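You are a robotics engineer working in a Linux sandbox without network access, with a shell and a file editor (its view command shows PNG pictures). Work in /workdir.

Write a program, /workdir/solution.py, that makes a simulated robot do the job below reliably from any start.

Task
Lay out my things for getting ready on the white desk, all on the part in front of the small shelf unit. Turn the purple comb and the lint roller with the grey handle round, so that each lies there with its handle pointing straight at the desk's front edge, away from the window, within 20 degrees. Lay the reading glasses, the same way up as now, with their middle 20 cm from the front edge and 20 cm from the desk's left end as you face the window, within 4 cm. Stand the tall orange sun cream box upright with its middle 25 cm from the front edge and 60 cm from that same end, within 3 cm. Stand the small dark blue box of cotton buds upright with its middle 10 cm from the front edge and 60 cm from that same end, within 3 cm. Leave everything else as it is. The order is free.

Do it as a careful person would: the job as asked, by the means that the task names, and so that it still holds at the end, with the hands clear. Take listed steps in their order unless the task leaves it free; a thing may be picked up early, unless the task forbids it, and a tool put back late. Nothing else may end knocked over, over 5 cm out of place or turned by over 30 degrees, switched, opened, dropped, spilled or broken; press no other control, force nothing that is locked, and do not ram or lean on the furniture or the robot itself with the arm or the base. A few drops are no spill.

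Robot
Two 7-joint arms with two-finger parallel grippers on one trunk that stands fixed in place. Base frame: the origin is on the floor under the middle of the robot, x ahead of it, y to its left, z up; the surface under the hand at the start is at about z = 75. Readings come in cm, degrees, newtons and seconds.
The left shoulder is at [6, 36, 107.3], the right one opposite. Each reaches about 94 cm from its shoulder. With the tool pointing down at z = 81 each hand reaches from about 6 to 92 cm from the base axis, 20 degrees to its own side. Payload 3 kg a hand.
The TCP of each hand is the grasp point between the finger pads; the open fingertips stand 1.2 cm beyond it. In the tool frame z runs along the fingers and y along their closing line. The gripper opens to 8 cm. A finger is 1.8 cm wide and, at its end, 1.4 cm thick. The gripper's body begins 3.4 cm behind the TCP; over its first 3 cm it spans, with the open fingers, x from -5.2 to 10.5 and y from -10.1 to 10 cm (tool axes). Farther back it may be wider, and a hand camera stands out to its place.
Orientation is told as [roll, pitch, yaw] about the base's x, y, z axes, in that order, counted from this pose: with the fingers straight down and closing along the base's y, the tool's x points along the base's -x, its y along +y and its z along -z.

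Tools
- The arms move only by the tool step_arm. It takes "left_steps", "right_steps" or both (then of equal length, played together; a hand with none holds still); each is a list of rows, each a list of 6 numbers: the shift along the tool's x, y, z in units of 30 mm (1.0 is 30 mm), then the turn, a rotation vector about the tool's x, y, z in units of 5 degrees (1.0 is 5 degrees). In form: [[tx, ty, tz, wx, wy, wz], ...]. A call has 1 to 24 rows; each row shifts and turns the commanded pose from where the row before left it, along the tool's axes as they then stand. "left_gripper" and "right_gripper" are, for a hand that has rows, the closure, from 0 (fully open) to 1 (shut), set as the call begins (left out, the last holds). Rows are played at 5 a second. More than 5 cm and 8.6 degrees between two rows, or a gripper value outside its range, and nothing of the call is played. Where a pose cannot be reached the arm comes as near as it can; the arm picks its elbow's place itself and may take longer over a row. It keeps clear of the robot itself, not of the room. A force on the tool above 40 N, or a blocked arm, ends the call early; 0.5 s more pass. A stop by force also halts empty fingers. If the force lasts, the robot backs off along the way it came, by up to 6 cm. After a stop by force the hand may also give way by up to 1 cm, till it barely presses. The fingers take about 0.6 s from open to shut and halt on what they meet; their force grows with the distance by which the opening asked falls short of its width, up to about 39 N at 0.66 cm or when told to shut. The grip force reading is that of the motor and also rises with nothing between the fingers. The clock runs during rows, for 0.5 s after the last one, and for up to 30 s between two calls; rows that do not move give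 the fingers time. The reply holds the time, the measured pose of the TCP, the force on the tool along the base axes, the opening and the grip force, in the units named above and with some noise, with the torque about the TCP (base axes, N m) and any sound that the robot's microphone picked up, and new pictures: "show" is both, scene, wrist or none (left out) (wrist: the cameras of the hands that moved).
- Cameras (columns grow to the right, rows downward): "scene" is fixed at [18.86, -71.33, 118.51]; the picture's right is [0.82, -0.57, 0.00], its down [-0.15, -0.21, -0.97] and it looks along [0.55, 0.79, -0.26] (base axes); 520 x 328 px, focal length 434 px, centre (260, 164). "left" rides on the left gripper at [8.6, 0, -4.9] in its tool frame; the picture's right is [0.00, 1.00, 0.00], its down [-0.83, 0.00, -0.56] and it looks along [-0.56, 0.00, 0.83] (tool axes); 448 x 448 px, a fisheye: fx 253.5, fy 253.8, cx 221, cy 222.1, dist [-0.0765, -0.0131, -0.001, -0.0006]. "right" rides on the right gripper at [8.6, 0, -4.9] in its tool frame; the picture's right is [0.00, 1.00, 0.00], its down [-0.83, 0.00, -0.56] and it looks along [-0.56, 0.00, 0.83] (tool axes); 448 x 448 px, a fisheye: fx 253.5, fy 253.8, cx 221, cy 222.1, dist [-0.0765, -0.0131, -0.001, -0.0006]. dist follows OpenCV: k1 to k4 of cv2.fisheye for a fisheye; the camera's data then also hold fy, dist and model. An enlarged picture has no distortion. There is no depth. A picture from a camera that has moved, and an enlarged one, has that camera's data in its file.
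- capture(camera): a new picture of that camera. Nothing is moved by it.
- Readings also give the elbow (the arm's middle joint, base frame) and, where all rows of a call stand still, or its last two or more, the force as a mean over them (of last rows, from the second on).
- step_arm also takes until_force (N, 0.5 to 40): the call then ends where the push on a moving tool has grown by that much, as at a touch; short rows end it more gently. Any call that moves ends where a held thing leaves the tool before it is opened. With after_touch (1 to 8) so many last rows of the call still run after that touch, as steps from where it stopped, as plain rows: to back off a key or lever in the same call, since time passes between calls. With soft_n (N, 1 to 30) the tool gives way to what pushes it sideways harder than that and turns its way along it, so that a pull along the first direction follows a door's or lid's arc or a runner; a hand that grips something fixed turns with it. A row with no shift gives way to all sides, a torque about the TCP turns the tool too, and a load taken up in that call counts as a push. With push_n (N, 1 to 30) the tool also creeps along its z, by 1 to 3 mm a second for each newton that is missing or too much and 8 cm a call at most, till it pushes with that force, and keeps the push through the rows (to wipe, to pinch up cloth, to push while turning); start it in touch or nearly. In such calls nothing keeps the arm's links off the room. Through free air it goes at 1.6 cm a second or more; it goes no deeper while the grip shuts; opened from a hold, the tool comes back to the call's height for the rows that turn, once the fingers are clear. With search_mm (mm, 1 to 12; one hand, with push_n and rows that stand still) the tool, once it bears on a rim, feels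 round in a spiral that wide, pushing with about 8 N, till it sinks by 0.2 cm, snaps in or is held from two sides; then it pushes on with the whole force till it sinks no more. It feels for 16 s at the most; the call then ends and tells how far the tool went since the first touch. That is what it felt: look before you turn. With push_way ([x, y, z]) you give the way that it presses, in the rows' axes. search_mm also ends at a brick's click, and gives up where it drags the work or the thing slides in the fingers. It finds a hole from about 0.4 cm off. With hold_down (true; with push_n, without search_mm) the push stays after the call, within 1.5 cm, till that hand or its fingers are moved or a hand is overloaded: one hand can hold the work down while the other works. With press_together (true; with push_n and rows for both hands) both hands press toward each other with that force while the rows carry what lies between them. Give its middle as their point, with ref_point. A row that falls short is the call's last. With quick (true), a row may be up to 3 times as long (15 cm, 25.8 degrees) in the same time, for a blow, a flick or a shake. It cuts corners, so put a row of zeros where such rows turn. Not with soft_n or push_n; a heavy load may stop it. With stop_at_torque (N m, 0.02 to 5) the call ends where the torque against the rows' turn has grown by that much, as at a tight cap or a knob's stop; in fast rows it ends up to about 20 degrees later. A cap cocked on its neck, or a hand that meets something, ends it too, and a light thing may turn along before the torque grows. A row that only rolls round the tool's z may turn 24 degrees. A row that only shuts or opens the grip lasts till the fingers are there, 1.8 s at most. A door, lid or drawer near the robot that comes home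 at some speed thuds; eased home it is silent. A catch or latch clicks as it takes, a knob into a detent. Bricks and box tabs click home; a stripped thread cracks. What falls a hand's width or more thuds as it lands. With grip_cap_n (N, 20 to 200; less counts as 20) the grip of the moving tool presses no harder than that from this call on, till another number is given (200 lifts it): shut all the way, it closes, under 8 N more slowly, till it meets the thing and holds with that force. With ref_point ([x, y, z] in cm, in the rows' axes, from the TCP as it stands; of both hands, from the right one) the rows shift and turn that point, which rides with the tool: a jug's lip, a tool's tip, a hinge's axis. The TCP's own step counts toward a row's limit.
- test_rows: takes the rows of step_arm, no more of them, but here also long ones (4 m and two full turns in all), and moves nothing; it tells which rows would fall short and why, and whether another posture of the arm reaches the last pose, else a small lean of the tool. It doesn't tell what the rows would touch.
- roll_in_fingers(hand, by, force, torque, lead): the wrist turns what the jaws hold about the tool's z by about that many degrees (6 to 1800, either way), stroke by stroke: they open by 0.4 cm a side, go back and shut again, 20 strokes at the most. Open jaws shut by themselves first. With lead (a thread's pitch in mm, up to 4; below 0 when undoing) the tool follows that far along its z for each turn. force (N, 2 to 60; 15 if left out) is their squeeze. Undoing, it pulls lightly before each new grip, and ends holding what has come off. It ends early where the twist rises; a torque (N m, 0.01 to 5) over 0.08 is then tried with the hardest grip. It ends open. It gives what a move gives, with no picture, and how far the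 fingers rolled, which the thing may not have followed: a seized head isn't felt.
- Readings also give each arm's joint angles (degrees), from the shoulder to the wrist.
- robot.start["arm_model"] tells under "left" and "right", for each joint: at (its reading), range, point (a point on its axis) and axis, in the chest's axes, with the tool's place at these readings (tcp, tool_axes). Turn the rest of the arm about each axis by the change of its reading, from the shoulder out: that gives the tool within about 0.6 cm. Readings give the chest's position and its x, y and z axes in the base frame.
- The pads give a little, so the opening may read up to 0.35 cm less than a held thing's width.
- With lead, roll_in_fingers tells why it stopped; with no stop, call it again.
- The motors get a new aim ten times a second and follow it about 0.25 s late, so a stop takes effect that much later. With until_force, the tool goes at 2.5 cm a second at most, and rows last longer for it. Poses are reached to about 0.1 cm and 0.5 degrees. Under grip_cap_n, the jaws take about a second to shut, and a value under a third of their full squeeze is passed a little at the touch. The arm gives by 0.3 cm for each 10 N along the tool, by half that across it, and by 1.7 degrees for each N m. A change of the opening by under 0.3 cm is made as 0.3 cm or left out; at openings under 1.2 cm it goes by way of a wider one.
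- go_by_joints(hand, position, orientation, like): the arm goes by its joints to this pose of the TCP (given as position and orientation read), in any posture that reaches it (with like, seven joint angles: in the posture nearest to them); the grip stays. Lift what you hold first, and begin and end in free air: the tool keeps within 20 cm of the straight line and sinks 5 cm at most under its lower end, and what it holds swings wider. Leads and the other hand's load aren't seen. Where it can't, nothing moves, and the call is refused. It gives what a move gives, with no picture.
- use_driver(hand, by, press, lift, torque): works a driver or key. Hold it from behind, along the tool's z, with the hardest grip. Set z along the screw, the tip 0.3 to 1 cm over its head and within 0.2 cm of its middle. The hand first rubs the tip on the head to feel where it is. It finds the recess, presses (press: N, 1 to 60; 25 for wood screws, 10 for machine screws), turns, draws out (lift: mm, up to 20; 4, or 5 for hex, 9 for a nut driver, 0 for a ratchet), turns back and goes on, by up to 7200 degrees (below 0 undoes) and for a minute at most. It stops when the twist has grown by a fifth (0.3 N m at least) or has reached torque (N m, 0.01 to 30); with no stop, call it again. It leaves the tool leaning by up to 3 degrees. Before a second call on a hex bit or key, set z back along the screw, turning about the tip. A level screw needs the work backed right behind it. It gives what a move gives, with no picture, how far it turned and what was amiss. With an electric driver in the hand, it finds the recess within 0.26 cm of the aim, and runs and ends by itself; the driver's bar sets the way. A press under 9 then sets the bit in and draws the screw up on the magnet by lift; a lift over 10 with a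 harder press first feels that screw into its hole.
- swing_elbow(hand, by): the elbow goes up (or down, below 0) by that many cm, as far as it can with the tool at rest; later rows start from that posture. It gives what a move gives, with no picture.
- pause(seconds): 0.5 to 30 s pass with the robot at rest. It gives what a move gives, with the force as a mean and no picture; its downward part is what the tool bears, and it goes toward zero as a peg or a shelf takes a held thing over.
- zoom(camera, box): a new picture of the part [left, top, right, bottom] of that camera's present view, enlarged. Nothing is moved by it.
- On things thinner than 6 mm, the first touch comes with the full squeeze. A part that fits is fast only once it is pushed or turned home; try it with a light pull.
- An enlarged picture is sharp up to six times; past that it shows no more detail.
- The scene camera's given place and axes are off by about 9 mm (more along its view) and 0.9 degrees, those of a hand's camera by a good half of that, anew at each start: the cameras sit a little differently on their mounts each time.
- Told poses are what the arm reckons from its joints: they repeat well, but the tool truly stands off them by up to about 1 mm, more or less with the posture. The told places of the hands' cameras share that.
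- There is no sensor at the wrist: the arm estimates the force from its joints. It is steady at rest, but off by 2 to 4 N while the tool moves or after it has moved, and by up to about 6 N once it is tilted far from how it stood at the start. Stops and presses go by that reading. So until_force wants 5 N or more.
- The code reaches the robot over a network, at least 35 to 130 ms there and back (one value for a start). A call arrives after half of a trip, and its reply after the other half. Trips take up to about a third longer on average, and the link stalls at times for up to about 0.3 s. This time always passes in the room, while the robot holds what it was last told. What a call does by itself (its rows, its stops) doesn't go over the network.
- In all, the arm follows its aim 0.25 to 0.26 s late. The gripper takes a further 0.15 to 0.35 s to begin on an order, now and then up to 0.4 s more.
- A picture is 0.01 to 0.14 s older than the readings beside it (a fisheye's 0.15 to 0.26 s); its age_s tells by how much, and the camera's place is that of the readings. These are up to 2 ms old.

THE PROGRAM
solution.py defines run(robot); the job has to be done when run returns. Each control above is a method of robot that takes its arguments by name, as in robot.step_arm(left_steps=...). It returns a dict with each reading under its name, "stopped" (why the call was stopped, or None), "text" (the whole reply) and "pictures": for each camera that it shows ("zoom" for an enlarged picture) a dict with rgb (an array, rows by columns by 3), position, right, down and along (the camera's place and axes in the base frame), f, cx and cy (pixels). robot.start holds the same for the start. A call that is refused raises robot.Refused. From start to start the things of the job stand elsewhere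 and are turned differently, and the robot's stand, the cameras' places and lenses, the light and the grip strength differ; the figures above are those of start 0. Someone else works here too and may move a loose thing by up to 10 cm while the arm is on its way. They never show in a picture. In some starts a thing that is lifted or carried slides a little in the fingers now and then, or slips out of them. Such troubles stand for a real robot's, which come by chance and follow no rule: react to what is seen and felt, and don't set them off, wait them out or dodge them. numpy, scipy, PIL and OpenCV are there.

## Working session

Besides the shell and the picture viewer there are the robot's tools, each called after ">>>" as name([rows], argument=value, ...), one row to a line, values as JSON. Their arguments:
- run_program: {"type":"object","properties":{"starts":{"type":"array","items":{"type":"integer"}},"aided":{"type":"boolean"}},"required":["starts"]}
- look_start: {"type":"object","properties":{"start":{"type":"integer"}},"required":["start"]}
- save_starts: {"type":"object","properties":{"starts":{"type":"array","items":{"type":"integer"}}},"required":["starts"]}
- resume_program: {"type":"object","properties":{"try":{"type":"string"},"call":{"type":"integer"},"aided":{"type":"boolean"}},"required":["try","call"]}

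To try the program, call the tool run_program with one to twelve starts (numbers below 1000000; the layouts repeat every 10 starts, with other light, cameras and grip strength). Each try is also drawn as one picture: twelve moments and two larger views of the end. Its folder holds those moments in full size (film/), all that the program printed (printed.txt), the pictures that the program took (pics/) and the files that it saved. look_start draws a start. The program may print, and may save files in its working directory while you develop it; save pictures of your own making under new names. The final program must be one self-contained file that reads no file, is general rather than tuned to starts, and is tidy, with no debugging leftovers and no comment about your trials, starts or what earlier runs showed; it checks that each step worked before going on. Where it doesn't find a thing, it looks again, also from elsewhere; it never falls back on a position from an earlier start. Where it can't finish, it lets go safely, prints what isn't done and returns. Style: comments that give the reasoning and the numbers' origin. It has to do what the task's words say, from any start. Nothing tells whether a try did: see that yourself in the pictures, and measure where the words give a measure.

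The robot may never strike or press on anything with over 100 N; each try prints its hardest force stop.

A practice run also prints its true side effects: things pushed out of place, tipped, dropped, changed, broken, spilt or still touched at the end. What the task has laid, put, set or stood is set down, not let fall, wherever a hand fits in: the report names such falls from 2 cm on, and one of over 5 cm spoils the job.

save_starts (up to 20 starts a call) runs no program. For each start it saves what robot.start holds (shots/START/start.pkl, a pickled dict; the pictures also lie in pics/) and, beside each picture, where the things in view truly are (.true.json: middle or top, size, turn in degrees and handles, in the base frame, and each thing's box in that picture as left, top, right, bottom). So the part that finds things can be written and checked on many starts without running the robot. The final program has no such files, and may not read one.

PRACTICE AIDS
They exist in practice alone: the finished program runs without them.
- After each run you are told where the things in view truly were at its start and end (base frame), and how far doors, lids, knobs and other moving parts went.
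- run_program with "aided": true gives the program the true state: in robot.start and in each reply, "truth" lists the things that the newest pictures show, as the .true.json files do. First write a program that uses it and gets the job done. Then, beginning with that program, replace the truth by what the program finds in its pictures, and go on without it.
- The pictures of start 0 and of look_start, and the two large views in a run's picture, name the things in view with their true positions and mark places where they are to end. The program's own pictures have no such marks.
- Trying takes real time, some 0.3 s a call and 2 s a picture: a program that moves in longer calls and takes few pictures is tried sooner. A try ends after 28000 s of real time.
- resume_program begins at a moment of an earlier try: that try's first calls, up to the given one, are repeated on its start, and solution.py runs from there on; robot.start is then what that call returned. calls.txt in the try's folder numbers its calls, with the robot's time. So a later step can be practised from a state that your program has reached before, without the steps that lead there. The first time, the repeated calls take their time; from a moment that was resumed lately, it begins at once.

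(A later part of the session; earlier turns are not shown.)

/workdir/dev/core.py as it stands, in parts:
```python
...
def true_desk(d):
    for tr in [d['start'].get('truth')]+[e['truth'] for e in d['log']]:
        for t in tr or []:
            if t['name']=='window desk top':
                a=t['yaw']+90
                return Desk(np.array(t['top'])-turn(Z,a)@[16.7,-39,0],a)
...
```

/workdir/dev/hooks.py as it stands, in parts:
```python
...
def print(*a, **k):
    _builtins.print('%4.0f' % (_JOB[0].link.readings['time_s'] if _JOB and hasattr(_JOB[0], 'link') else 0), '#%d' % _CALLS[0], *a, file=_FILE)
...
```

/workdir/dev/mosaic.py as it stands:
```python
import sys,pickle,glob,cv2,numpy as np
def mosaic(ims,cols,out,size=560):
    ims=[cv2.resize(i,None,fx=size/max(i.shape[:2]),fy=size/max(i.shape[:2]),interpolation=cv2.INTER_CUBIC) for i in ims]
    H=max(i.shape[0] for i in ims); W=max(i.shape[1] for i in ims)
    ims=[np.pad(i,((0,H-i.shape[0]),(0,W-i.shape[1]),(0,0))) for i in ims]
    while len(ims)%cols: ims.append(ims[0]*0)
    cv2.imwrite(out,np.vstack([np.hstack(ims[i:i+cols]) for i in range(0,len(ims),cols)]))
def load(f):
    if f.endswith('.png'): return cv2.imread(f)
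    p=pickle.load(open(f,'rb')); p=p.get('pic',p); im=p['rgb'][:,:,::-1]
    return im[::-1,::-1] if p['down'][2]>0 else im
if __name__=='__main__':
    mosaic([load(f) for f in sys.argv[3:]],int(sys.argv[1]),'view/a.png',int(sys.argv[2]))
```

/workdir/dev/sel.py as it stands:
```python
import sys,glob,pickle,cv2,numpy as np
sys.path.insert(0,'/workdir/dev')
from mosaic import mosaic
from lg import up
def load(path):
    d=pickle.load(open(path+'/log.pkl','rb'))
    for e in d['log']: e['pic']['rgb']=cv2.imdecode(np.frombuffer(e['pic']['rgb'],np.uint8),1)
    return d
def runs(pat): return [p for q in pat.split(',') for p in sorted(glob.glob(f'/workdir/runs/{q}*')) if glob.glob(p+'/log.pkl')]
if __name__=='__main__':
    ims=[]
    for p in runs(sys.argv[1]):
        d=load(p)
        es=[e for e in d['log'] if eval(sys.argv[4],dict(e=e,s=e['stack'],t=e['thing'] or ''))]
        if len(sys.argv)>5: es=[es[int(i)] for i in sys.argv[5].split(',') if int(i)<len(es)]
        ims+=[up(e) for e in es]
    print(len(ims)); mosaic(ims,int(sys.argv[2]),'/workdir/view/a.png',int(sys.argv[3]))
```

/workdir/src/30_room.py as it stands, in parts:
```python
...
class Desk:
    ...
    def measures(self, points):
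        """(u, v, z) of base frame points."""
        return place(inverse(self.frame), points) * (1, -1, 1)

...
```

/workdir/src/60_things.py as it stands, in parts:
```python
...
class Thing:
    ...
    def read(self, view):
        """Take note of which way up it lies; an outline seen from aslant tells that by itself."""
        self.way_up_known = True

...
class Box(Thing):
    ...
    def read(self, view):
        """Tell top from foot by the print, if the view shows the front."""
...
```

>>> run_program(starts=[70,72,73,74,75,76], aided=true)

```text
start 70: the program ran to its end; ended at 348 s after 246 calls; force stops 0; side effects: none; picture: runs/021_start70/film.png
truly, at the start (base frame, cm): purple comb middle [63.9, 12.5, 75.2], turned -36.0 degrees; window desk top top [68.5, 5.0, 75.0], turned -90.0 degrees; lint roller middle [62.8, -6.5, 77.6], turned 115.0 degrees; reading glasses middle [85.2, 15.3, 103.9], turned -60.0 degrees; orange sun cream box middle [91.3, 2.3, 97.5], turned -90.0 degrees; blue cotton bud box middle [88.2, 1.4, 94.3], turned -90.0 degrees; white compact middle [87.5, 12.7, 102.1], turned -83.0 degrees; green game counter middle [86.2, 32.2, 95.0], turned -128.0 degrees; purple game counter middle [86.7, 30.3, 94.3], turned -77.0 degrees; pink game counter middle [88.2, 28.9, 94.9], turned -82.0 degrees; clear plastic cup middle [88.3, 30.8, 95.0], turned -90.0 degrees; pink game counter middle [88.0, 29.2, 93.2], turned -82.0 degrees; blue ballpoint pen middle [89.8, 36.6, 97.4], turned -90.0 degrees; pink game counter middle [89.8, 29.7, 95.2], turned -88.0 degrees; orange pencil middle [90.2, 39.7, 99.5], turned -90.0 degrees; yellow game counter middle [87.3, 29.8, 91.9], turned -89.0 degrees
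truly, at the end (base frame, cm): purple comb middle [68.3, 12.6, 75.2], turned 180.0 degrees; window desk top top [68.5, 5.0, 75.0], turned -90.0 degrees; lint roller middle [69.8, -28.0, 77.6], turned -1.0 degrees; reading glasses middle [72.1, 23.7, 76.4], turned 0.0 degrees; orange sun cream box middle [76.3, -16.5, 82.1], turned -90.0 degrees; blue cotton bud box middle [62.3, -16.5, 78.9], turned -89.0 degrees
truly, parts that move: brown hair clip jaw turns from 0 (shut) to 55 (open) degrees: -0 at the start, -0 to -0 on the way, -0 at the end; upper pink drawer slides from 0 (shut) to 90 (open) mm: 0 at the start, 0 to 0 on the way, 0 at the end; black hair clip jaw turns from 0 (shut) to 55 (open) degrees: -0 at the start, -0 to -0 on the way, -0 at the end; black hair clip jaw turns from 0 (shut) to 55 (open) degrees: -0 at the start, -0 to -0 on the way, -0 at the end; black hair clip jaw turns from 0 (shut) to 55 (open) degrees: -0 at the start, -0 to -0 on the way, -0 at the end; top right organiser drawer slides from 0 (shut) to 85 (open) mm: 0 at the start, 0 to 0 on the way, 0 at the end; top centre organiser drawer slides from 0 (shut) to 85 (open) mm: 0 at the start, 0 to 0 on the way, 0 at the end; brown binder clip jaw turns from 0 (shut) to 35 (open) degrees: -0 at the start, -0 to -0 on the way, -0 at the end
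OK -1 deg (18,72), 0 deg (16,31), 0.4 cm, 0.7 cm, 0.7 cm {'purple comb': 'the left arm was stopped: stopped (left ', 'reading glasses': 'TEST HOLD phase 1 9/18 at [ 23.  28. 107', 'blue box of cotton buds': 'TEST DROP phase 1 12/24 from [ 24.  42. '} done [1, 1, 1, 1, 1]

start 72: the program ran to its end; ended at 556 s after 349 calls; force stops 0; side effects: sun cream was dropped, not set down; bud box was dropped, not set down; glasses was dropped, not set down; orange sun cream box was let fall 8 cm into its place; picture: runs/021_start72/film.png
truly, at the start (base frame, cm): purple comb middle [70.4, 6.5, 75.2], turned -22.0 degrees; window desk top top [68.5, 0.0, 75.0], turned -90.0 degrees; lint roller middle [67.7, -3.4, 77.6], turned -163.0 degrees; reading glasses middle [85.2, 10.3, 103.9], turned -60.0 degrees; orange sun cream box middle [91.2, -2.7, 97.5], turned -90.0 degrees; blue cotton bud box middle [88.1, -3.6, 94.3], turned -90.0 degrees; nail polish cap middle [88.7, -10.3, 96.6], turned -90.0 degrees; white compact middle [87.5, 7.7, 102.1], turned -83.0 degrees; black hair clip jaw middle [86.2, -9.9, 91.7], turned to -0.0 degrees (shut 0.0, open 55.0)
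truly, at the end (base frame, cm): purple comb middle [67.7, 7.6, 75.2], turned 180.0 degrees; window desk top top [68.5, 0.0, 75.0], turned -90.0 degrees; lint roller middle [69.2, -32.8, 77.6], turned 1.0 degrees; reading glasses middle [71.5, 18.9, 76.4], turned -46.0 degrees; orange sun cream box middle [91.1, -2.9, 97.6], turned -90.0 degrees; blue cotton bud box middle [61.7, -21.2, 78.9], turned -90.0 degrees
truly, parts that move: black hair clip jaw turns from 0 (shut) to 55 (open) degrees: -0 at the start, -0 to -0 on the way, -0 at the end; brown hair clip jaw turns from 0 (shut) to 55 (open) degrees: -0 at the start, -0 to -0 on the way, -0 at the end; upper pink drawer slides from 0 (shut) to 90 (open) mm: 0 at the start, 0 to 0 on the way, 0 at the end; black hair clip jaw turns from 0 (shut) to 55 (open) degrees: -0 at the start, -0 to -0 on the way, -0 at the end; black hair clip jaw turns from 0 (shut) to 55 (open) degrees: -0 at the start, -0 to -0 on the way, -0 at the end; lower pink drawer slides from 0 (shut) to 90 (open) mm: 0 at the start, 0 to 0 on the way, 0 at the end; top left organiser drawer slides from 0 (shut) to 85 (open) mm: 0 at the start, 0 to 0 on the way, 0 at the end; middle left organiser drawer slides from 0 (shut) to 85 (open) mm: 0 at the start, 0 to 0 on the way, 0 at the end
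FAILED 1 deg (17,72), 0 deg (16,31), 0.3 cm, 0.2 cm, 23.1 cm tilt 18 {'reading glasses': 'TEST DROP phase 1 6/19 from [ 25.  28. 1', 'blue box of cotton buds': 'TEST DROP phase 2 17/24 from [16. 51. 94', 'orange sun cream box': 'there is no way to take it and put it do'} done [1, 1, 1, 1, 0]

start 73: the program ran to its end; ended at 352 s after 225 calls; force stops 0; side effects: glasses was dropped, not set down; reading glasses was let fall 8 cm into its place; picture: runs/021_start73/film.png
truly, at the start (base frame, cm): purple comb middle [57.9, 9.0, 75.2], turned -85.0 degrees; window desk top top [63.5, 0.0, 75.0], turned -90.0 degrees; lint roller middle [57.3, -9.7, 77.6], turned 28.0 degrees; reading glasses middle [80.2, 10.3, 103.9], turned -60.0 degrees; orange sun cream box middle [86.3, -2.7, 97.5], turned -90.0 degrees; blue cotton bud box middle [83.2, -3.6, 94.3], turned -90.0 degrees; white compact middle [82.4, 7.7, 102.1], turned -83.0 degrees; orange pencil middle [85.2, 34.7, 99.5], turned -90.0 degrees; green game counter middle [81.2, 27.2, 95.0], turned -128.0 degrees; nail polish cap middle [83.7, -10.3, 96.6], turned -90.0 degrees; blue ballpoint pen middle [84.8, 31.6, 97.4], turned -90.0 degrees; purple notebook middle [88.1, -28.5, 94.1], turned -88.0 degrees; purple game counter middle [81.7, 25.3, 94.3], turned -77.0 degrees; black ballpoint pen middle [86.4, 30.3, 97.9], turned -90.0 degrees; spotted pouch middle [90.6, 11.7, 103.8]; pink game counter middle [83.2, 24.0, 94.9], turned -82.0 degrees
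truly, at the end (base frame, cm): purple comb middle [62.8, 7.8, 75.2], turned -179.0 degrees; window desk top top [63.5, 0.0, 75.0], turned -90.0 degrees; lint roller middle [64.7, -32.6, 77.6], turned 1.0 degrees; reading glasses middle [67.0, 19.0, 76.4], turned 0.0 degrees; orange sun cream box middle [71.8, -21.2, 82.1], turned -89.0 degrees; blue cotton bud box middle [56.7, -21.0, 78.9], turned -110.0 degrees
truly, parts that move: black hair clip jaw turns from 0 (shut) to 55 (open) degrees: -0 at the start, -0 to -0 on the way, -0 at the end; brown hair clip jaw turns from 0 (shut) to 55 (open) degrees: -0 at the start, -0 to -0 on the way, -0 at the end; upper pink drawer slides from 0 (shut) to 90 (open) mm: 0 at the start, 0 to 0 on the way, 0 at the end; black hair clip jaw turns from 0 (shut) to 55 (open) degrees: -0 at the start, -0 to -0 on the way, -0 at the end; black hair clip jaw turns from 0 (shut) to 55 (open) degrees: -0 at the start, -0 to -0 on the way, -0 at the end; middle right organiser drawer slides from 0 (shut) to 85 (open) mm: 0 at the start, 0 to 0 on the way, 0 at the end; top right organiser drawer slides from 0 (shut) to 85 (open) mm: 0 at the start, 0 to 0 on the way, 0 at the end; bottom right organiser drawer slides from 0 (shut) to 85 (open) mm: 0 at the start, 0 to 0 on the way, 0 at the end
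OK 1 deg (18,72), 1 deg (16,31), 0.2 cm, 0.1 cm, 0.2 cm {'reading glasses': 'TEST DROP phase 2 17/19 from [20. 20. 80', 'blue box of cotton buds': 'TEST DROP phase 0 9/24 from [ 30.  43. 1'} done [1, 1, 1, 1, 1]

start 74: the program ran to its end; ended at 271 s after 191 calls; force stops 0; side effects: none; picture: runs/021_start74/film.png
truly, at the start (base frame, cm): purple comb middle [65.0, 13.0, 75.2], turned 0.0 degrees; window desk top top [68.5, 5.0, 75.0], turned -90.0 degrees; lint roller middle [60.6, 2.4, 77.6], turned -145.0 degrees; reading glasses middle [85.2, 15.3, 103.9], turned -60.0 degrees; orange sun cream box middle [91.3, 2.3, 97.5], turned -90.0 degrees; blue cotton bud box middle [88.2, 1.4, 94.3], turned -90.0 degrees; nail polish cap middle [88.7, -5.3, 96.6], turned -90.0 degrees; white deodorant cap middle [95.9, -8.7, 101.4], turned -90.0 degrees; purple notebook middle [93.1, -23.5, 94.1], turned -88.0 degrees; black hair clip jaw middle [86.2, -4.9, 91.7], turned to -0.0 degrees (shut 0.0, open 55.0); cream notebook middle [92.7, -23.1, 93.1], turned -91.0 degrees; dark nail polish middle [88.7, -5.3, 93.2], turned -90.0 degrees; black notebook middle [92.3, -22.7, 91.9], turned -89.0 degrees; teal powder cap middle [96.1, -3.4, 103.3], turned -90.0 degrees; green game counter middle [86.2, 32.2, 95.0], turned -128.0 degrees; white compact middle [87.5, 12.7, 102.1], turned -83.0 degrees
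truly, at the end (base frame, cm): purple comb middle [68.3, 12.7, 75.2], turned -180.0 degrees; window desk top top [68.5, 5.0, 75.0], turned -90.0 degrees; lint roller middle [70.0, -27.7, 77.6], turned 0.0 degrees; reading glasses middle [72.0, 23.8, 76.4], turned 0.0 degrees; orange sun cream box middle [76.8, -16.2, 82.1], turned -89.0 degrees; blue cotton bud box middle [61.9, -16.3, 78.9], turned -95.0 degrees
truly, parts that move: black hair clip jaw turns from 0 (shut) to 55 (open) degrees: -0 at the start, -0 to -0 on the way, -0 at the end; brown hair clip jaw turns from 0 (shut) to 55 (open) degrees: -0 at the start, -0 to -0 on the way, -0 at the end; upper pink drawer slides from 0 (shut) to 90 (open) mm: 0 at the start, 0 to 0 on the way, 0 at the end; black hair clip jaw turns from 0 (shut) to 55 (open) degrees: -0 at the start, -0 to -0 on the way, -0 at the end; black hair clip jaw turns from 0 (shut) to 55 (open) degrees: -0 at the start, -0 to -0 on the way, -0 at the end; lower pink drawer slides from 0 (shut) to 90 (open) mm: 0 at the start, 0 to 0 on the way, 0 at the end; brown binder clip jaw turns from 0 (shut) to 35 (open) degrees: -0 at the start, -0 to -0 on the way, -0 at the end; middle right organiser drawer slides from 0 (shut) to 85 (open) mm: 0 at the start, 0 to 0 on the way, 0 at the end
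OK 0 deg (18,72), 0 deg (16,31), 0.3 cm, 0.3 cm, 0.2 cm {'lint roller': 'TEST HOLD phase 2 10/15 at [13. 56. 81.]', 'reading glasses': 'TEST HOLD phase 1 6/19 at [ 30.  29. 107'} done [1, 1, 1, 1, 1]

start 75: the program ran to its end; ended at 537 s after 352 calls; force stops 0; side effects: none; picture: runs/021_start75/film.png
truly, at the start (base frame, cm): purple comb middle [66.0, 2.1, 75.2], turned 25.0 degrees; window desk top top [68.5, -5.0, 75.0], turned -90.0 degrees; lint roller middle [69.7, -15.7, 77.6], turned 122.0 degrees; reading glasses middle [85.2, 5.3, 103.9], turned -60.0 degrees; orange sun cream box middle [91.2, -7.7, 97.5], turned -90.0 degrees; blue cotton bud box middle [88.1, -8.6, 94.3], turned -90.0 degrees; green game counter middle [86.2, 22.2, 95.0], turned -128.0 degrees; orange pencil middle [90.2, 29.7, 99.5], turned -90.0 degrees; purple game counter middle [86.7, 20.3, 94.3], turned -77.0 degrees; white compact middle [87.4, 2.7, 102.1], turned -83.0 degrees; blue ballpoint pen middle [89.8, 26.6, 97.4], turned -90.0 degrees; clear plastic cup middle [88.3, 20.8, 95.0], turned -90.0 degrees; pink game counter middle [88.2, 18.9, 94.9], turned -82.0 degrees; black ballpoint pen middle [89.7, 28.0, 96.8], turned -90.0 degrees; black ballpoint pen middle [91.4, 25.3, 97.9], turned -90.0 degrees; pink game counter middle [89.8, 19.7, 95.2], turned -88.0 degrees
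truly, at the end (base frame, cm): purple comb middle [68.0, 3.2, 75.2], turned -179.0 degrees; window desk top top [68.5, -5.0, 75.0], turned -90.0 degrees; lint roller middle [70.4, -36.8, 77.6], turned 3.0 degrees; reading glasses middle [71.8, 14.3, 76.4], turned -42.0 degrees; orange sun cream box middle [77.3, -25.4, 82.1], turned -88.0 degrees; blue cotton bud box middle [62.3, -25.7, 78.9], turned -89.0 degrees
truly, parts that move: brown hair clip jaw turns from 0 (shut) to 55 (open) degrees: -0 at the start, -0 to -0 on the way, -0 at the end; upper pink drawer slides from 0 (shut) to 90 (open) mm: 0 at the start, 0 to 0 on the way, 0 at the end; black hair clip jaw turns from 0 (shut) to 55 (open) degrees: -0 at the start, -0 to -0 on the way, -0 at the end; black hair clip jaw turns from 0 (shut) to 55 (open) degrees: -0 at the start, -0 to -0 on the way, -0 at the end; top centre organiser drawer slides from 0 (shut) to 85 (open) mm: 0 at the start, 0 to 0 on the way, 0 at the end; brown binder clip jaw turns from 0 (shut) to 35 (open) degrees: -0 at the start, -0 to -0 on the way, -0 at the end; black hair clip jaw turns from 0 (shut) to 55 (open) degrees: -0 at the start, -0 to -0 on the way, -0 at the end; middle right organiser drawer slides from 0 (shut) to 85 (open) mm: 0 at the start, 0 to 0 on the way, 0 at the end
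OK 3 deg (19,71), 1 deg (16,31), 0.3 cm, 0.6 cm, 0.8 cm {'lint roller': 'the right arm was stopped: stopped (righ', 'reading glasses': 'TEST DROP phase 0 2/19 from [ 32.  29. 1', 'blue box of cotton buds': 'TEST DROP phase 2 17/24 from [16. 52. 94', 'orange sun cream box': 'the right hand fell short by 5.0 cm (sto'} done [1, 1, 1, 1, 1]

start 76: the program ran to its end; ended at 1273 s after 723 calls; force stops 0; side effects: sun cream tipped; bud box tipped; picture: runs/021_start76/film.png
truly, at the start (base frame, cm): purple comb middle [62.0, 4.8, 75.2], turned 32.0 degrees; window desk top top [68.5, -5.0, 75.0], turned -90.0 degrees; lint roller middle [62.8, -9.8, 77.6], turned -147.0 degrees; reading glasses middle [85.2, 5.3, 103.9], turned -60.0 degrees; orange sun cream box middle [91.2, -7.7, 97.5], turned -90.0 degrees; blue cotton bud box middle [88.1, -8.6, 94.3], turned -90.0 degrees; green game counter middle [86.2, 22.2, 95.0], turned -128.0 degrees; orange pencil middle [90.2, 29.7, 99.5], turned -90.0 degrees; blue ballpoint pen middle [89.8, 26.6, 97.4], turned -90.0 degrees; purple game counter middle [86.7, 20.3, 94.3], turned -77.0 degrees; white compact middle [87.4, 2.7, 102.1], turned -83.0 degrees; black ballpoint pen middle [89.7, 28.0, 96.8], turned -90.0 degrees; black ballpoint pen middle [91.4, 25.3, 97.9], turned -90.0 degrees; clear plastic cup middle [88.3, 20.8, 95.0], turned -90.0 degrees; pink game counter middle [88.2, 18.9, 94.9], turned -82.0 degrees; yellow highlighter middle [92.1, 29.3, 97.9], turned -90.0 degrees
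truly, at the end (base frame, cm): purple comb middle [67.4, 3.3, 75.2], turned -180.0 degrees; window desk top top [68.5, -5.0, 75.0], turned -90.0 degrees; lint roller middle [69.0, -40.9, 77.6], turned 0.0 degrees; reading glasses middle [71.0, 14.7, 76.4], turned -47.0 degrees; orange sun cream box middle [75.7, -32.6, 79.5], turned -90.0 degrees; blue cotton bud box middle [60.4, -14.0, 76.3], turned 0.0 degrees
truly, parts that move: brown hair clip jaw turns from 0 (shut) to 55 (open) degrees: -0 at the start, -0 to -0 on the way, -0 at the end; upper pink drawer slides from 0 (shut) to 90 (open) mm: 0 at the start, 0 to 0 on the way, 0 at the end; black hair clip jaw turns from 0 (shut) to 55 (open) degrees: -0 at the start, -0 to -0 on the way, -0 at the end; black hair clip jaw turns from 0 (shut) to 55 (open) degrees: -0 at the start, -0 to -0 on the way, -0 at the end; lower pink drawer slides from 0 (shut) to 90 (open) mm: 0 at the start, 0 to 0 on the way, 0 at the end; top left organiser drawer slides from 0 (shut) to 85 (open) mm: 0 at the start, 0 to 0 on the way, 0 at the end; bottom left organiser drawer slides from 0 (shut) to 85 (open) mm: 0 at the start, 0 to 0 on the way, 0 at the end; middle left organiser drawer slides from 0 (shut) to 85 (open) mm: 0 at the start, 0 to 0 on the way, 0 at the end
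FAILED 0 deg (17,75), 0 deg (16,31), 1.1 cm, 12.1 cm tilt 90, 6.7 cm tilt 69 {'lint roller': 'there is no way to take it and put it do', 'purple comb': 'TEST HOLD phase 2 9/15 at [13. 29. 79.]', 'reading glasses': 'TEST DROP phase 0 3/19 from [ 30.  29. 1', 'blue box of cotton buds': 'there is no way to take it and put it do', 'orange sun cream box': 'there is no way to take it and put it do'} done [0, 1, 1, 0, 0]
```

```bash
cd /workdir; grep -v "find lint\|find purple" runs/021_start72/dev.txt | cut -c1-170 | sed -n '/plan orange/,$p' | head -50; echo; echo == 76; grep -v "find lint\|find purple\|hair clip\|pin case\|nail" runs/021_start76/dev.txt | cut -c1-170 | head -110
```

```text
 382 #236   plan orange sun c right cost 2.5 goal [25.  60.  82.1] up 1.0  tilt 55 w 4.2 0.2s
 405 #250    [held] orange sun cream box [-4.54  0.02  3.59] tilt 1 opening 4.11
 408 #252    [truth] orange sun cream box [39.4 41.6 97.6] yaw -90.0 tilt 18 moved 10.2
 408 #252    [truth] black hair clip 9 [32.9 43.5 92.1] yaw -93.0 tilt 0 moved 0.2
 408 #252    [truth] brown hair clip 8 [33.6 38.6 92.1] yaw -78.0 tilt 0 moved 0.5
 410 #254 orange sun cream box: TEST DROP phase 1 15/29 from [ 29.  41. 112.]
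 421 #259    [truth] clear hair pin case [39.7 48.2 95.3] yaw -90.0 tilt 0 moved 0.3
 421 #259    [truth] dark nail polish [35.7 48.7 93.3] yaw -90.0 tilt 27 moved 1.3
 421 #259    [truth] black hair clip 10 [32.7 48.8 92.1] yaw -90.0 tilt 5 moved 0.6
 432 #273   find orange sun c 0.90 [38.9 41.8 98.2] up 0.8 err [-0.5 -0.2  0.6] -3
 439 #275   find orange sun c 0.88 [38.9 41.9 98.2] up 0.8 err [-0.5 -0.2  0.6] -3
 444 #278   find orange sun c 0.89 [39.6 41.  89.6] up -0.6 err [ 0.3  0.7 -8. ] -21
 450 #280   find orange sun c 0.92 [39.8 41.  89.7] up -0.6 err [ 0.4  0.7 -7.9] -22
 462 #285   find orange sun c 0.76 [39.7 41.1 89.7] up -0.6 err [ 0.3  0.5 -7.9] -14
 462 #285 orange sun cream box: there is no way to take it and put it down
 481 #299   find orange sun c 0.94 [ 31.1  41.  100.1] up 0.7 err [-8.2  0.7  2.5] 87
 489 #303   find orange sun c None expected
 504 #309   find orange sun c None expected
 504 #309 orange sun cream box: there is no way to take it and put it down
 528 #323   find orange sun c 0.93 [ 31.   40.9 100. ] up -0.7 err [-8.4  0.8  2.4] 87
 528 #323 orange sun cream box: there is no way to take it and put it down
 538 #335   find orange sun c 0.93 [31.1 40.9 99.8] up -0.7 err [-8.3  0.8  2.2] 88
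 538 #335 orange sun cream box: there is no way to take it and put it down
 549 #347   find orange sun c 0.94 [ 31.1  40.9 100.1] up -0.7 err [-8.3  0.8  2.5] 88
 556 #349 Not done: orange sun cream box (there is no way to take it and put it down)
 556 #349 cpu 87 s FAILED 1 deg (17,72), 0 deg (16,31), 0.3 cm, 0.2 cm, 23.1 cm tilt 18

== 76
   7 #4   plan lint roller right cost 0.9 goal [17.3 71.5 77.5] up 1.0  tilt 0 w 2.3 0.2s
  28 #15    [held] lint roller [1.55 0.15 0.41] tilt 0 opening 2.39
  30 #16    [stop] go_by_joints stopped (right hand): the held thing left the tool
  30 #16    [held] lint roller [1.9  0.17 3.46] tilt 56 opening 0.0
  30 #16 lint roller: the right arm was stopped: stopped (right hand): the held thing left the tool; the commanded pose is now the measured one
  31 #17    [held] lint roller [1.95 0.21 3.38] tilt 54 opening 0.0
  34 #18    [held] lint roller [1.96 0.26 8.41] tilt 54 opening 0.0
  47 #29   plan lint roller right cost 3.8 goal [17.3 71.5 77.5] up 1.0  tilt 0 w 2.3 0.3s
  69 #41    [truth] lint roller [12.4 50.5 77.6] yaw -138.0 tilt 54 moved 0.4
  71 #42    [held] lint roller [-1.78 -0.1   0.53] tilt 54 opening 2.18
  87 #53   plan purple comb right cost 0.7 goal [16.  31.  75.2] up 1.0  tilt 0 w 1.2 0.2s
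 107 #66    [held] purple comb [ 2.19 -0.43  1.15] tilt 0 opening 1.21
 109 #67 purple comb: TEST HOLD phase 2 9/15 at [13. 29. 79.]
 137 #85   find reading glas 0.72 [ 33.3  29.3 103.9] up 1.0 err [-0.4 -0.3  0. ] 0
 139 #87   find reading glas 0.72 [ 33.3  29.3 103.9] up 1.0 err [-0.4 -0.3  0. ] 0
 139 #87   plan reading glas left cost 8.8 goal [20.  20.  76.4] up 1.0  tilt 26 w 2.0 0.2s
 146 #92   find reading glas 0.50 [ 33.4  28.7 103.9] up 1.0 err [-0.4  0.3  0. ] -1
 155 #96    [held] reading glasses [-0.21  0.11  0.62] tilt 0 opening 2.06
 157 #97    [held] reading glasses [0.2  3.35 3.79] tilt 0 opening 3.56
 159 #99 reading glasses: TEST DROP phase 0 3/19 from [ 30.  29. 107.]
 180 #114   find reading glas None 
 185 #117   find reading glas None 
 189 #120   find reading glas None 
 202 #126   find reading glas 0.71 [ 33.1  28.7 103.9] up 1.0 err [-0.5 -0.4 -0. ] 1
 206 #128   find reading glas 0.73 [ 33.1  28.7 103.9] up 1.0 err [-0.5 -0.3  0. ] 1
 206 #128   plan reading glas left cost 14.0 goal [20.  20.  76.4] up 1.0  tilt 32 w 2.0 0.5s
 215 #133   find reading glas 0.67 [ 33.8  28.9 103.9] up 1.0 err [ 0.2 -0.6  0. ] 2
 226 #137    [held] reading glasses [-0.76 -0.11  0.02] tilt 0 opening 2.08
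 248 #154   plan blue box of  left cost 2.3 goal [10.  60.  78.9] up 1.0  tilt 86 w 7.2 0.1s
 270 #171    [held] blue cotton bud box [-2.83  0.05  1.25] tilt 1 opening 7.22
 271 #172 blue box of cotton buds: TEST HOLD phase 1 10/24 at [ 34.  43. 104.]
 278 #176    [stop] go_by_joints stopped (left hand): the held thing left the tool
 278 #176    [truth] blue cotton bud box [12.2 59.8 76.3] yaw -136.0 tilt 90 moved 34.8
 305 #196   find blue box of  0.94 [11.8 59.5 76.3] up 0.0 err [-0.4  0.3  0. ] -1
 310 #199   plan blue box of  right cost 2.2 goal [13.  46.  76.3] up -0.0  tilt 0 w 7.2 0.3s
 332 #210    [held] blue cotton bud box [-0.02  0.05  0.18] tilt 90 opening 7.18
 340 #216    [stop] step_arm stopped in row 3 (right hand): the held thing left the tool
 340 #216    [held] blue cotton bud box [-0.64 -1.29  2.55] tilt 90 opening 0.0
 340 #216 blue box of cotton buds: it has slipped out
 344 #218    [held] blue cotton bud box [-0.62 -1.33  7.55] tilt 90 opening 0.0
 366 #237   find blue box of  0.95 [14.2 45.3 75.5] up -0.1 err [-0.1  0.1 -0.8] -1
 366 #237   plan blue box of  right cost 0.0 goal [ 9.  48.3 75.5] up 0.1 DRAG tilt 0 w 0.0 0.2s
 390 #248    [truth] blue cotton bud box [ 9.  48.2 76.3] yaw 0.0 tilt 90 moved 6.0
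 400 #255 blue box of cotton buds: there is no way to take it and put it down
 415 #262   plan orange sun c right cost 2.0 goal [25.  60.  82.1] up 1.0  tilt 50 w 4.2 0.1s
 436 #276    [stop] step_arm stopped in row 6 (right hand): the held thing left the tool
 436 #276    [truth] orange sun cream box [39.8 41.9 97.5] yaw -90.0 tilt 0 moved 0.2
 436 #276 orange sun cream box: the right hand fell short by 4.9 cm (stopped in row 6 (right hand): the held thing left the tool; the commanded pose is now the measured o
 460 #295   find orange sun c 0.89 [39.  42.1 94.9] up 0.4 err [-0.9 -0.2 -2.6] -6
 466 #297   find orange sun c 0.83 [39.  42.2 94.6] up 0.4 err [-0.8 -0.3 -2.9] -4
 472 #300   find orange sun c 0.83 [ 28.8  39.  100. ] up 0.6 err [-11.1   2.9   2.5] -0
 477 #302   find orange sun c 0.85 [ 28.7  39.  100.1] up 0.7 err [-11.2   2.9   2.6] -1
 484 #305   find orange sun c 0.76 [-0.3 29.2 82.3] up 0.9 err [-40.2  12.7 -15.2] 3
 489 #307   find orange sun c 0.78 [-0.3 29.  82.5] up 0.9 err [-40.1  12.9 -15. ] 0
 510 #315   plan orange sun c right cost 2.5 goal [25.  60.  82.1] up 1.0  tilt 55 w 4.2 0.1s
 544 #329    [held] orange sun cream box [-4.66 -0.11  3.24] tilt 0 opening 4.12
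 550 #332    [stop] go_by_joints stopped (right hand): the held thing left the tool
 550 #332    [truth] lint roller [17.4 74.9 77.6] yaw 0.0 tilt 13 moved 3.5
 550 #332    [truth] orange sun cream box [24.2 67.  79.5] yaw -90.0 tilt 69 moved 17.1
 550 #332 orange sun cream box: the right arm was stopped: stopped (right hand): the held thing left the tool; the commanded pose is now the measured one
 551 #333    [truth] lint roller [17.4 75.2 77.6] yaw 0.0 tilt 20 moved 0.3
 576 #351   find orange sun c 0.88 [24.2 67.5 78.3] up 0.3 err [-0.  -0.5 -1.2] -82
 582 #353   find orange sun c 0.98 [23.8 66.9 79.1] up -0.4 err [-0.5  0.1 -0.4] -6
 588 #357   find orange sun c 0.96 [23.7 66.9 79.4] up 0.4 err [-0.5  0.1 -0.1] -5
 588 #357   plan orange sun c right cost 0.0 goal [17.7 66.9 79.4] up 0.4 DRAG tilt 0 w 0.0 0.2s
 622 #372   plan orange sun c right cost 0.0 goal [18.  67.  79.5] up 0.3 DRAG tilt 0 w 0.0 0.2s
 654 #386   plan orange sun c right cost 0.0 goal [18.  67.  79.5] up 0.3 DRAG tilt 0 w 0.0 0.2s
 685 #400   plan orange sun c right cost 0.0 goal [18.  67.  79.5] up 0.4 DRAG tilt 0 w 0.0 0.2s
 727 #425   find orange sun c 0.98 [23.7 66.9 79.3] up 0.4 err [-0.5  0.1 -0.2] -6
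 756 #448   plan lint roller right cost 0.0 goal [16.3 62.9 77.5] up 1.0 DRAG tilt 0 w 0.0 0.5s
 767 #454 lint roller: it is not where it was
 767 #454   plan lint roller left cost 17.5 goal [17.3 40.  77.5] up 1.0  tilt 0 w 2.3 1.3s
 781 #461 lint roller: it is not where it was
 816 #487 lint roller: there is no way to take it and put it down
 822 #491   find blue box of  0.92 [ 8.8 48.4 75.6] up -0.0 err [-0.2 -0.1 -0.7] -1
 822 #491 blue box of cotton buds: there is no way to take it and put it down
 822 #491 orange sun cream box: there is no way to take it and put it down
 834 #502   find blue box of  0.98 [ 8.7 48.2 75.6] up 0.1 err [-0.2  0.1 -0.7] 0
 837 #504   find orange sun c 0.98 [23.7 66.9 79.2] up 0.3 err [-0.5  0.2 -0.3] -6
 837 #504   plan lint roller right cost 0.0 goal [16.  53.1 77.5] up 1.0 DRAG tilt 20 w 0.0 0.4s
 846 #509 lint roller: it is not where it was
 872 #529 lint roller: there is no way to take it and put it down
 872 #529 blue box of cotton buds: there is no way to take it and put it down
 872 #529   plan orange sun c right cost 0.0 goal [15.1 61.9 79.2] up 0.3 DRAG tilt 0 w 0.0 0.2s
 902 #543   plan orange sun c right cost 0.0 goal [15.4 61.9 79.5] up 0.3 DRAG tilt 0 w 0.0 0.2s
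 932 #557   plan orange sun c right cost 0.0 goal [15.4 61.9 79.5] up 0.4 DRAG tilt 0 w 0.0 0.2s
 962 #571   plan orange sun c right cost 0.0 goal [15.4 61.9 79.5] up 0.3 DRAG tilt 0 w 0.0 0.2s
 993 #585   plan orange sun c right cost 0.0 goal [15.4 61.9 79.5] up 0.3 DRAG tilt 0 w 0.0 0.2s
1022 #599   plan orange sun c right cost 0.0 goal [15.4 61.9 79.5] up 0.3 DRAG tilt 0 w 0.0 0.2s
1065 #624   find blue box of  0.98 [ 8.7 48.2 75.7] up 0.1 err [-0.2  0.1 -0.6] 0
1068 #626   find orange sun c 0.98 [23.8 66.8 79.3] up 0.3 err [-0.5  0.1 -0.2] -6
1068 #626 lint roller: there is no way to take it and put it down
1068 #626 blue box of cotton buds: there is no way to take it and put it down
1068 #626   plan orange sun c right cost 0.0 goal [15.1 61.8 79.3] up 0.3 DRAG tilt 0 w 0.0 0.2s
1098 #640   plan orange sun c right cost 0.0 goal [15.4 61.9 79.5] up 0.3 DRAG tilt 0 w 0.0 0.2s
1128 #654   plan orange sun c right cost 0.0 goal [15.4 61.9 79.5] up 0.4 DRAG tilt 0 w 0.0 0.2s
1159 #668   plan orange sun c right cost 0.0 goal [15.4 61.9 79.5] up 0.3 DRAG tilt 0 w 0.0 0.2s
1189 #681   plan orange sun c right cost 0.0 goal [15.4 61.9 79.5] up 0.4 DRAG tilt 0 w 0.0 0.2s
1220 #695   plan orange sun c right cost 0.0 goal [15.4 61.9 79.5] up 0.3 DRAG tilt 0 w 0.0 0.2s
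1265 #720   find blue box of  0.98 [ 8.7 48.2 75.7] up 0.1 err [-0.2  0.1 -0.6] -0
1268 #722   find orange sun c 0.98 [23.7 66.8 79.2] up 0.3 err [-0.5  0.1 -0.3] -6
1273 #723 Not done: lint roller (there is no way to take it and put it down)
1273 #723 Not done: blue box of cotton buds (there is no way to take it and put it down)
1273 #723 Not done: orange sun cream box (there is no way to take it and put it down)
1273 #723 cpu 325 s FAILED 0 deg (17,75), 0 deg (16,31), 1.1 cm, 12.1 cm tilt 90, 6.7 cm tilt 69
```

```bash
cd /workdir; for f in runs/01[2-8]*/dev.txt runs/02*/dev.txt; do awk -v f=${f:5:12} '/\[held\]/{if($3" "$4" "$5!=name || $1-t>15){t0=$1}; name=$3" "$4" "$5; t=$1} /left the tool/ && /\[stop\]/{print f, "t="$1, "since first held", $1-t0, name, $4, $6, $7, $8; getline; print "       ->", substr($0,10,110)}' $f; done; sed -n '/^27[0-9]/p;/^16[0-9]/p' runs/021_start76/calls.txt | cut -c1-160 | head -24
```

```text
014_start12/ t=71 since first held 43 [held] lint roller step_arm in row 5
       ->    [held] purple comb [ 2.25 -0.52  4.13] tilt 0 opening 0.35
014_start12/ t=169 since first held 2 [held] reading glasses step_arm in row 5
       ->    [truth] reading glasses [27.8 25.9 75.8] yaw -7.0 tilt 101 moved 31.7
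014_start27/ t=149 since first held 5 [held] blue cotton go_by_joints (left hand): the
       ->    [held] blue cotton bud box [-5.74  1.47  2.68] tilt 0 opening 2.46
015_start40/ t=211 since first held 42 [held] purple comb step_arm in row 5
       ->     [held] reading glasses [ 1.58 -0.91  3.09] tilt 0 opening 1.54
016_start44/ t=77 since first held 6 [held] purple comb go_by_joints (left hand): the
       ->    [held] purple comb [ 2.25 -0.6   4.11] tilt 0 opening 0.0
016_start46/ t=31 since first held 5 [held] lint roller go_by_joints (right hand): the
       ->    [held] lint roller [ 1.33 -0.46  3.44] tilt 18 opening 0.0
016_start46/ t=193 since first held 38 [held] reading glasses step_arm in row 6
       ->     [held] blue cotton bud box [-6.43 -0.13  1.65] tilt 0 opening 4.98
016_start50/ t=64 since first held 36 [held] lint roller step_arm in row 5
       ->    [held] purple comb [ 2.07 -0.49  4.13] tilt 0 opening 0.0
016_start50/ t=142 since first held 2 [held] reading glasses step_arm in row 6
       ->    [truth] reading glasses [12.9 26.1 79.3] yaw -10.0 tilt 48 moved 34.3
016_start50/ t=225 since first held 37 [held] reading glasses step_arm in row 10
       ->     [truth] orange sun cream box [39.5 42.  97.6] yaw -90.0 tilt 3 moved 0.3
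016_start51/ t=30 since first held 3 [held] lint roller go_by_joints (left hand): the
       ->    [held] lint roller [1.83 0.25 3.49] tilt 3 opening 0.0
018_start57/ t=315 since first held 1 [held] orange sun go_by_joints (right hand): the
       ->     [truth] orange sun cream box [25.4 56.8 80.9] yaw -93.0 tilt 53 moved 8.7
018_start57/ t=438 since first held 124 [held] orange sun step_arm in row 5
       ->     [held] orange sun cream box [-0.03 -0.03  2.97] tilt 90 opening 0.0
018_start61/ t=29 since first held 1 [held] lint roller go_by_joints (left hand): the
       ->    [held] lint roller [ 3.32 -1.69  3.1 ] tilt 49 opening 0.0
020_start70/ t=39 since first held 5 [held] lint roller go_by_joints (right hand): the
       ->    [held] lint roller [1.4  0.23 3.43] tilt 0 opening 0.0
020_start70/ t=41 since first held 7 [held] lint roller step_arm in row 1
       ->   find purple comb 1.00 [12.2 31.5 75.2] up 1.0 err [ 0.5 -0.4  0. ] -0
020_start70/ t=207 since first held 2 [held] reading glasses step_arm in row 5
       ->     [truth] reading glasses [20.3 17.  75.9] yaw 97.0 tilt 143 moved 35.3
020_start71/ t=234 since first held 8 [held] blue cotton go_by_joints (left hand): the
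       ->     [truth] blue cotton bud box [ 9.8 53.3 76.3] yaw -69.0 tilt 90 moved 33.4
021_start70/ t=81 since first held 2 [held] purple comb go_by_joints (left hand): the
       ->    [held] purple comb [ 2.45 -0.61  4.08] tilt 0 opening 0.0
021_start75/ t=28 since first held 2 [held] lint roller go_by_joints (right hand): the
       ->    [held] lint roller [ 2.7  -5.81  3.38] tilt 177 opening 0.0
021_start75/ t=89 since first held 2 [held] lint roller go_by_joints (right hand): the
       ->    [held] lint roller [-2.32  0.45  3.39] tilt 144 opening 0.0
021_start75/ t=437 since first held 46 [held] blue cotton step_arm in row 6
       ->     [truth] orange sun cream box [39.  42.5 97.5] yaw -89.0 tilt 0 moved 0.3
021_start76/ t=30 since first held 2 [held] lint roller go_by_joints (right hand): the
       ->    [held] lint roller [1.9  0.17 3.46] tilt 56 opening 0.0
021_start76/ t=278 since first held 8 [held] blue cotton go_by_joints (left hand): the
       ->     [truth] blue cotton bud box [12.2 59.8 76.3] yaw -136.0 tilt 90 moved 34.8
021_start76/ t=340 since first held 8 [held] blue cotton step_arm in row 3
       ->     [held] blue cotton bud box [-0.64 -1.29  2.55] tilt 90 opening 0.0
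021_start76/ t=436 since first held 104 [held] blue cotton step_arm in row 6
       ->     [truth] orange sun cream box [39.8 41.9 97.5] yaw -90.0 tilt 0 moved 0.2
021_start76/ t=550 since first held 6 [held] orange sun go_by_joints (right hand): the
       ->     [truth] lint roller [17.4 74.9 77.6] yaw 0.0 tilt 13 moved 3.5
160 255.4 s capture
161 257.3 s step_arm
162 258.4 s pause
163 258.5 s capture
164 259.4 s step_arm
165 260.6 s step_arm
166 261.8 s step_arm
167 262.7 s step_arm
168 263.8 s step_arm
169 265.0 s step_arm
270 428.0 s step_arm
271 429.1 s pause
272 429.2 s capture
273 430.1 s step_arm
274 432.7 s step_arm
275 434.4 s step_arm
276 436.4 s step_arm
277 438.0 s pause
278 440.6 s step_arm
279 443.6 s step_arm
```

```bash
cd /workdir; python3 - <<'EOF'
exec(open('/workdir/dev/core.py').read())
ims=[]
d=load('runs/021_start72'); es=[e for e in d['log'] if (e['thing'] or '').startswith('oran') and ('locate' in e['stack'] or 'examine' in e['stack'])]
ims+=[up(e) for e in es[2:8]]
d=load('runs/021_start76'); es=[e for e in d['log'] if (e['thing'] or '').startswith('oran') and ('locate' in e['stack'] or 'examine' in e['stack'])]
ims+=[up(e) for e in es[2:4]+es[-2:]]
mosaic(ims,5,'view/a.png',310)
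EOF
```

```text
(no output)
```

View /workdir/view/a.png

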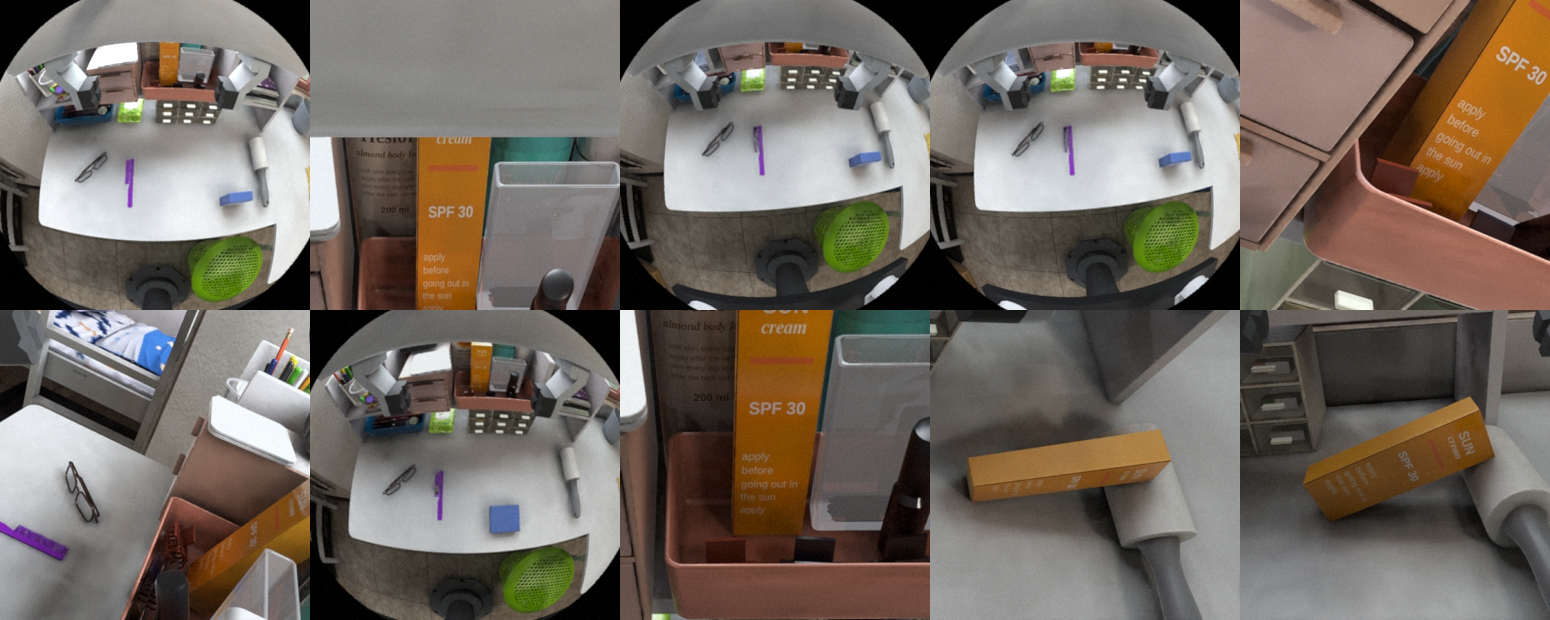

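```bash
cd /workdir; python3 - <<'EOF'
exec(open('/workdir/dev/core.py').read())
seen={}
for p in runs('021_start74,021_start73,020_start66'):
    d=load(p); desk=true_desk(d)
    for e in d['log']:
        for t in e['truth'] or []:
            c=t.get('centre') or t.get('top')
            if c is None or 'size' not in t: continue
            m=desk.measures(np.array(c))
            if m[0]>28 and -5<m[1]<85 and not any(w in t['name'] for w in ('counter','jaw','pen','glasses','box')):
                seen.setdefault((t['name'],round(m[1]/4),round(m[2]/4)),(m,t['size'],t.get('yaw'),'top' in t and 'centre' not in t))
for k,(m,s,y,top) in sorted(seen.items(),key=lambda kv:(kv[1][0][2]>89.5,kv[1][0][1])): print(k[0],m.round(1),s,y,'TOP'*top)
EOF
```

```text
small green jar [37.7 21.8 77.3] [3.1, 3.1, 3.8] -90.0 
beige tape roll [37.7 42.  80.4] [4.0, 4.0, 1.5] -85.0 
yellow eraser [37.7 42.  76.4] [4.0, 2.0, 1.2] -95.0 
green tape roll [37.7 48.4 84.3] [4.0, 4.0, 1.5] -90.0 
brown binder clip [38.2 48.4 80.3] [3.2, 3.8, 1.2] -89.0 
pink eraser [37.7 54.7 84.2] [4.0, 2.0, 1.2] -94.0 
green eraser [37.7 54.7 80.3] [4.0, 2.0, 1.2] -93.0 
white eraser [37.7 54.7 76.4] [4.0, 2.0, 1.2] -92.0 
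clear plastic cup [36.5 13.2 95. ] [8.0, 7.8, 10.0] -90.0 
blue card case [37.6 18.5 90.5] [4.1, 7.4, 1.1] -90.0 
lip balm [34.8 30.  96.7] [6.6, 1.7, 1.7] -82.0 
pink mini chest [38.8 30.  95.9] [9.4, 14.5, 11.8] -90.0 
white compact [ 35.7  31.3 102.1] [7.8, 8.5, 0.7] -83.0 
lotion cap [ 44.5  38.3 108. ] [6.2, 3.6, 2.2] -90.0 
lotion bottle [44.5 38.3 99.1] [6.4, 3.7, 18.1] -90.0 
brown hair clip [33.  39.  92.1] [3.6, 1.0, 3.4] -87.0 
blue cologne cap [ 44.8  43.1 104.7] [2.3, 2.3, 2.8] -90.0 
blue cologne bottle [44.8 43.1 97.3] [2.7, 2.7, 14.6] -90.0 
black hair clip [33.  43.8 92.1] [3.6, 1.0, 3.4] -94.0 
pink tray [36.6 45.3 92.3] [19.0, 10.0, 4.6] -90.0 
teal powder cap [ 44.3  47.4 103.3] [5.1, 3.8, 2.0] -90.0 
teal powder bottle [44.3 47.4 96.7] [5.4, 4.0, 13.4] -90.0 
clear hair pin case [39.6 48.2 95.3] [7.8, 2.4, 9.8] -90.0 
black hair pin [38.9 48.5 91.2] [5.1, 0.3, 0.2] -90.0 
black hair clip [33.2 49.1 92.1] [3.6, 1.0, 3.4] -84.0 
nail polish cap [36.9 49.3 96.6] [2.1, 2.1, 3.2] -90.0 
dark nail polish [36.9 49.3 93.2] [2.4, 2.4, 5.6] -90.0 
white deodorant cap [ 44.1  52.6 101.4] [4.5, 4.5, 4.5] -90.0 
grey notebook [40.1 66.3 90.6] [17.5, 12.2, 1.2] -90.0 
black notebook [40.5 66.7 91.9] [16.0, 11.2, 1.4] -89.0 
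cream notebook [40.9 67.1 93.1] [16.5, 10.8, 1.0] -91.0 
purple notebook [41.3 67.5 94.1] [14.0, 9.0, 1.1] -88.0 
```

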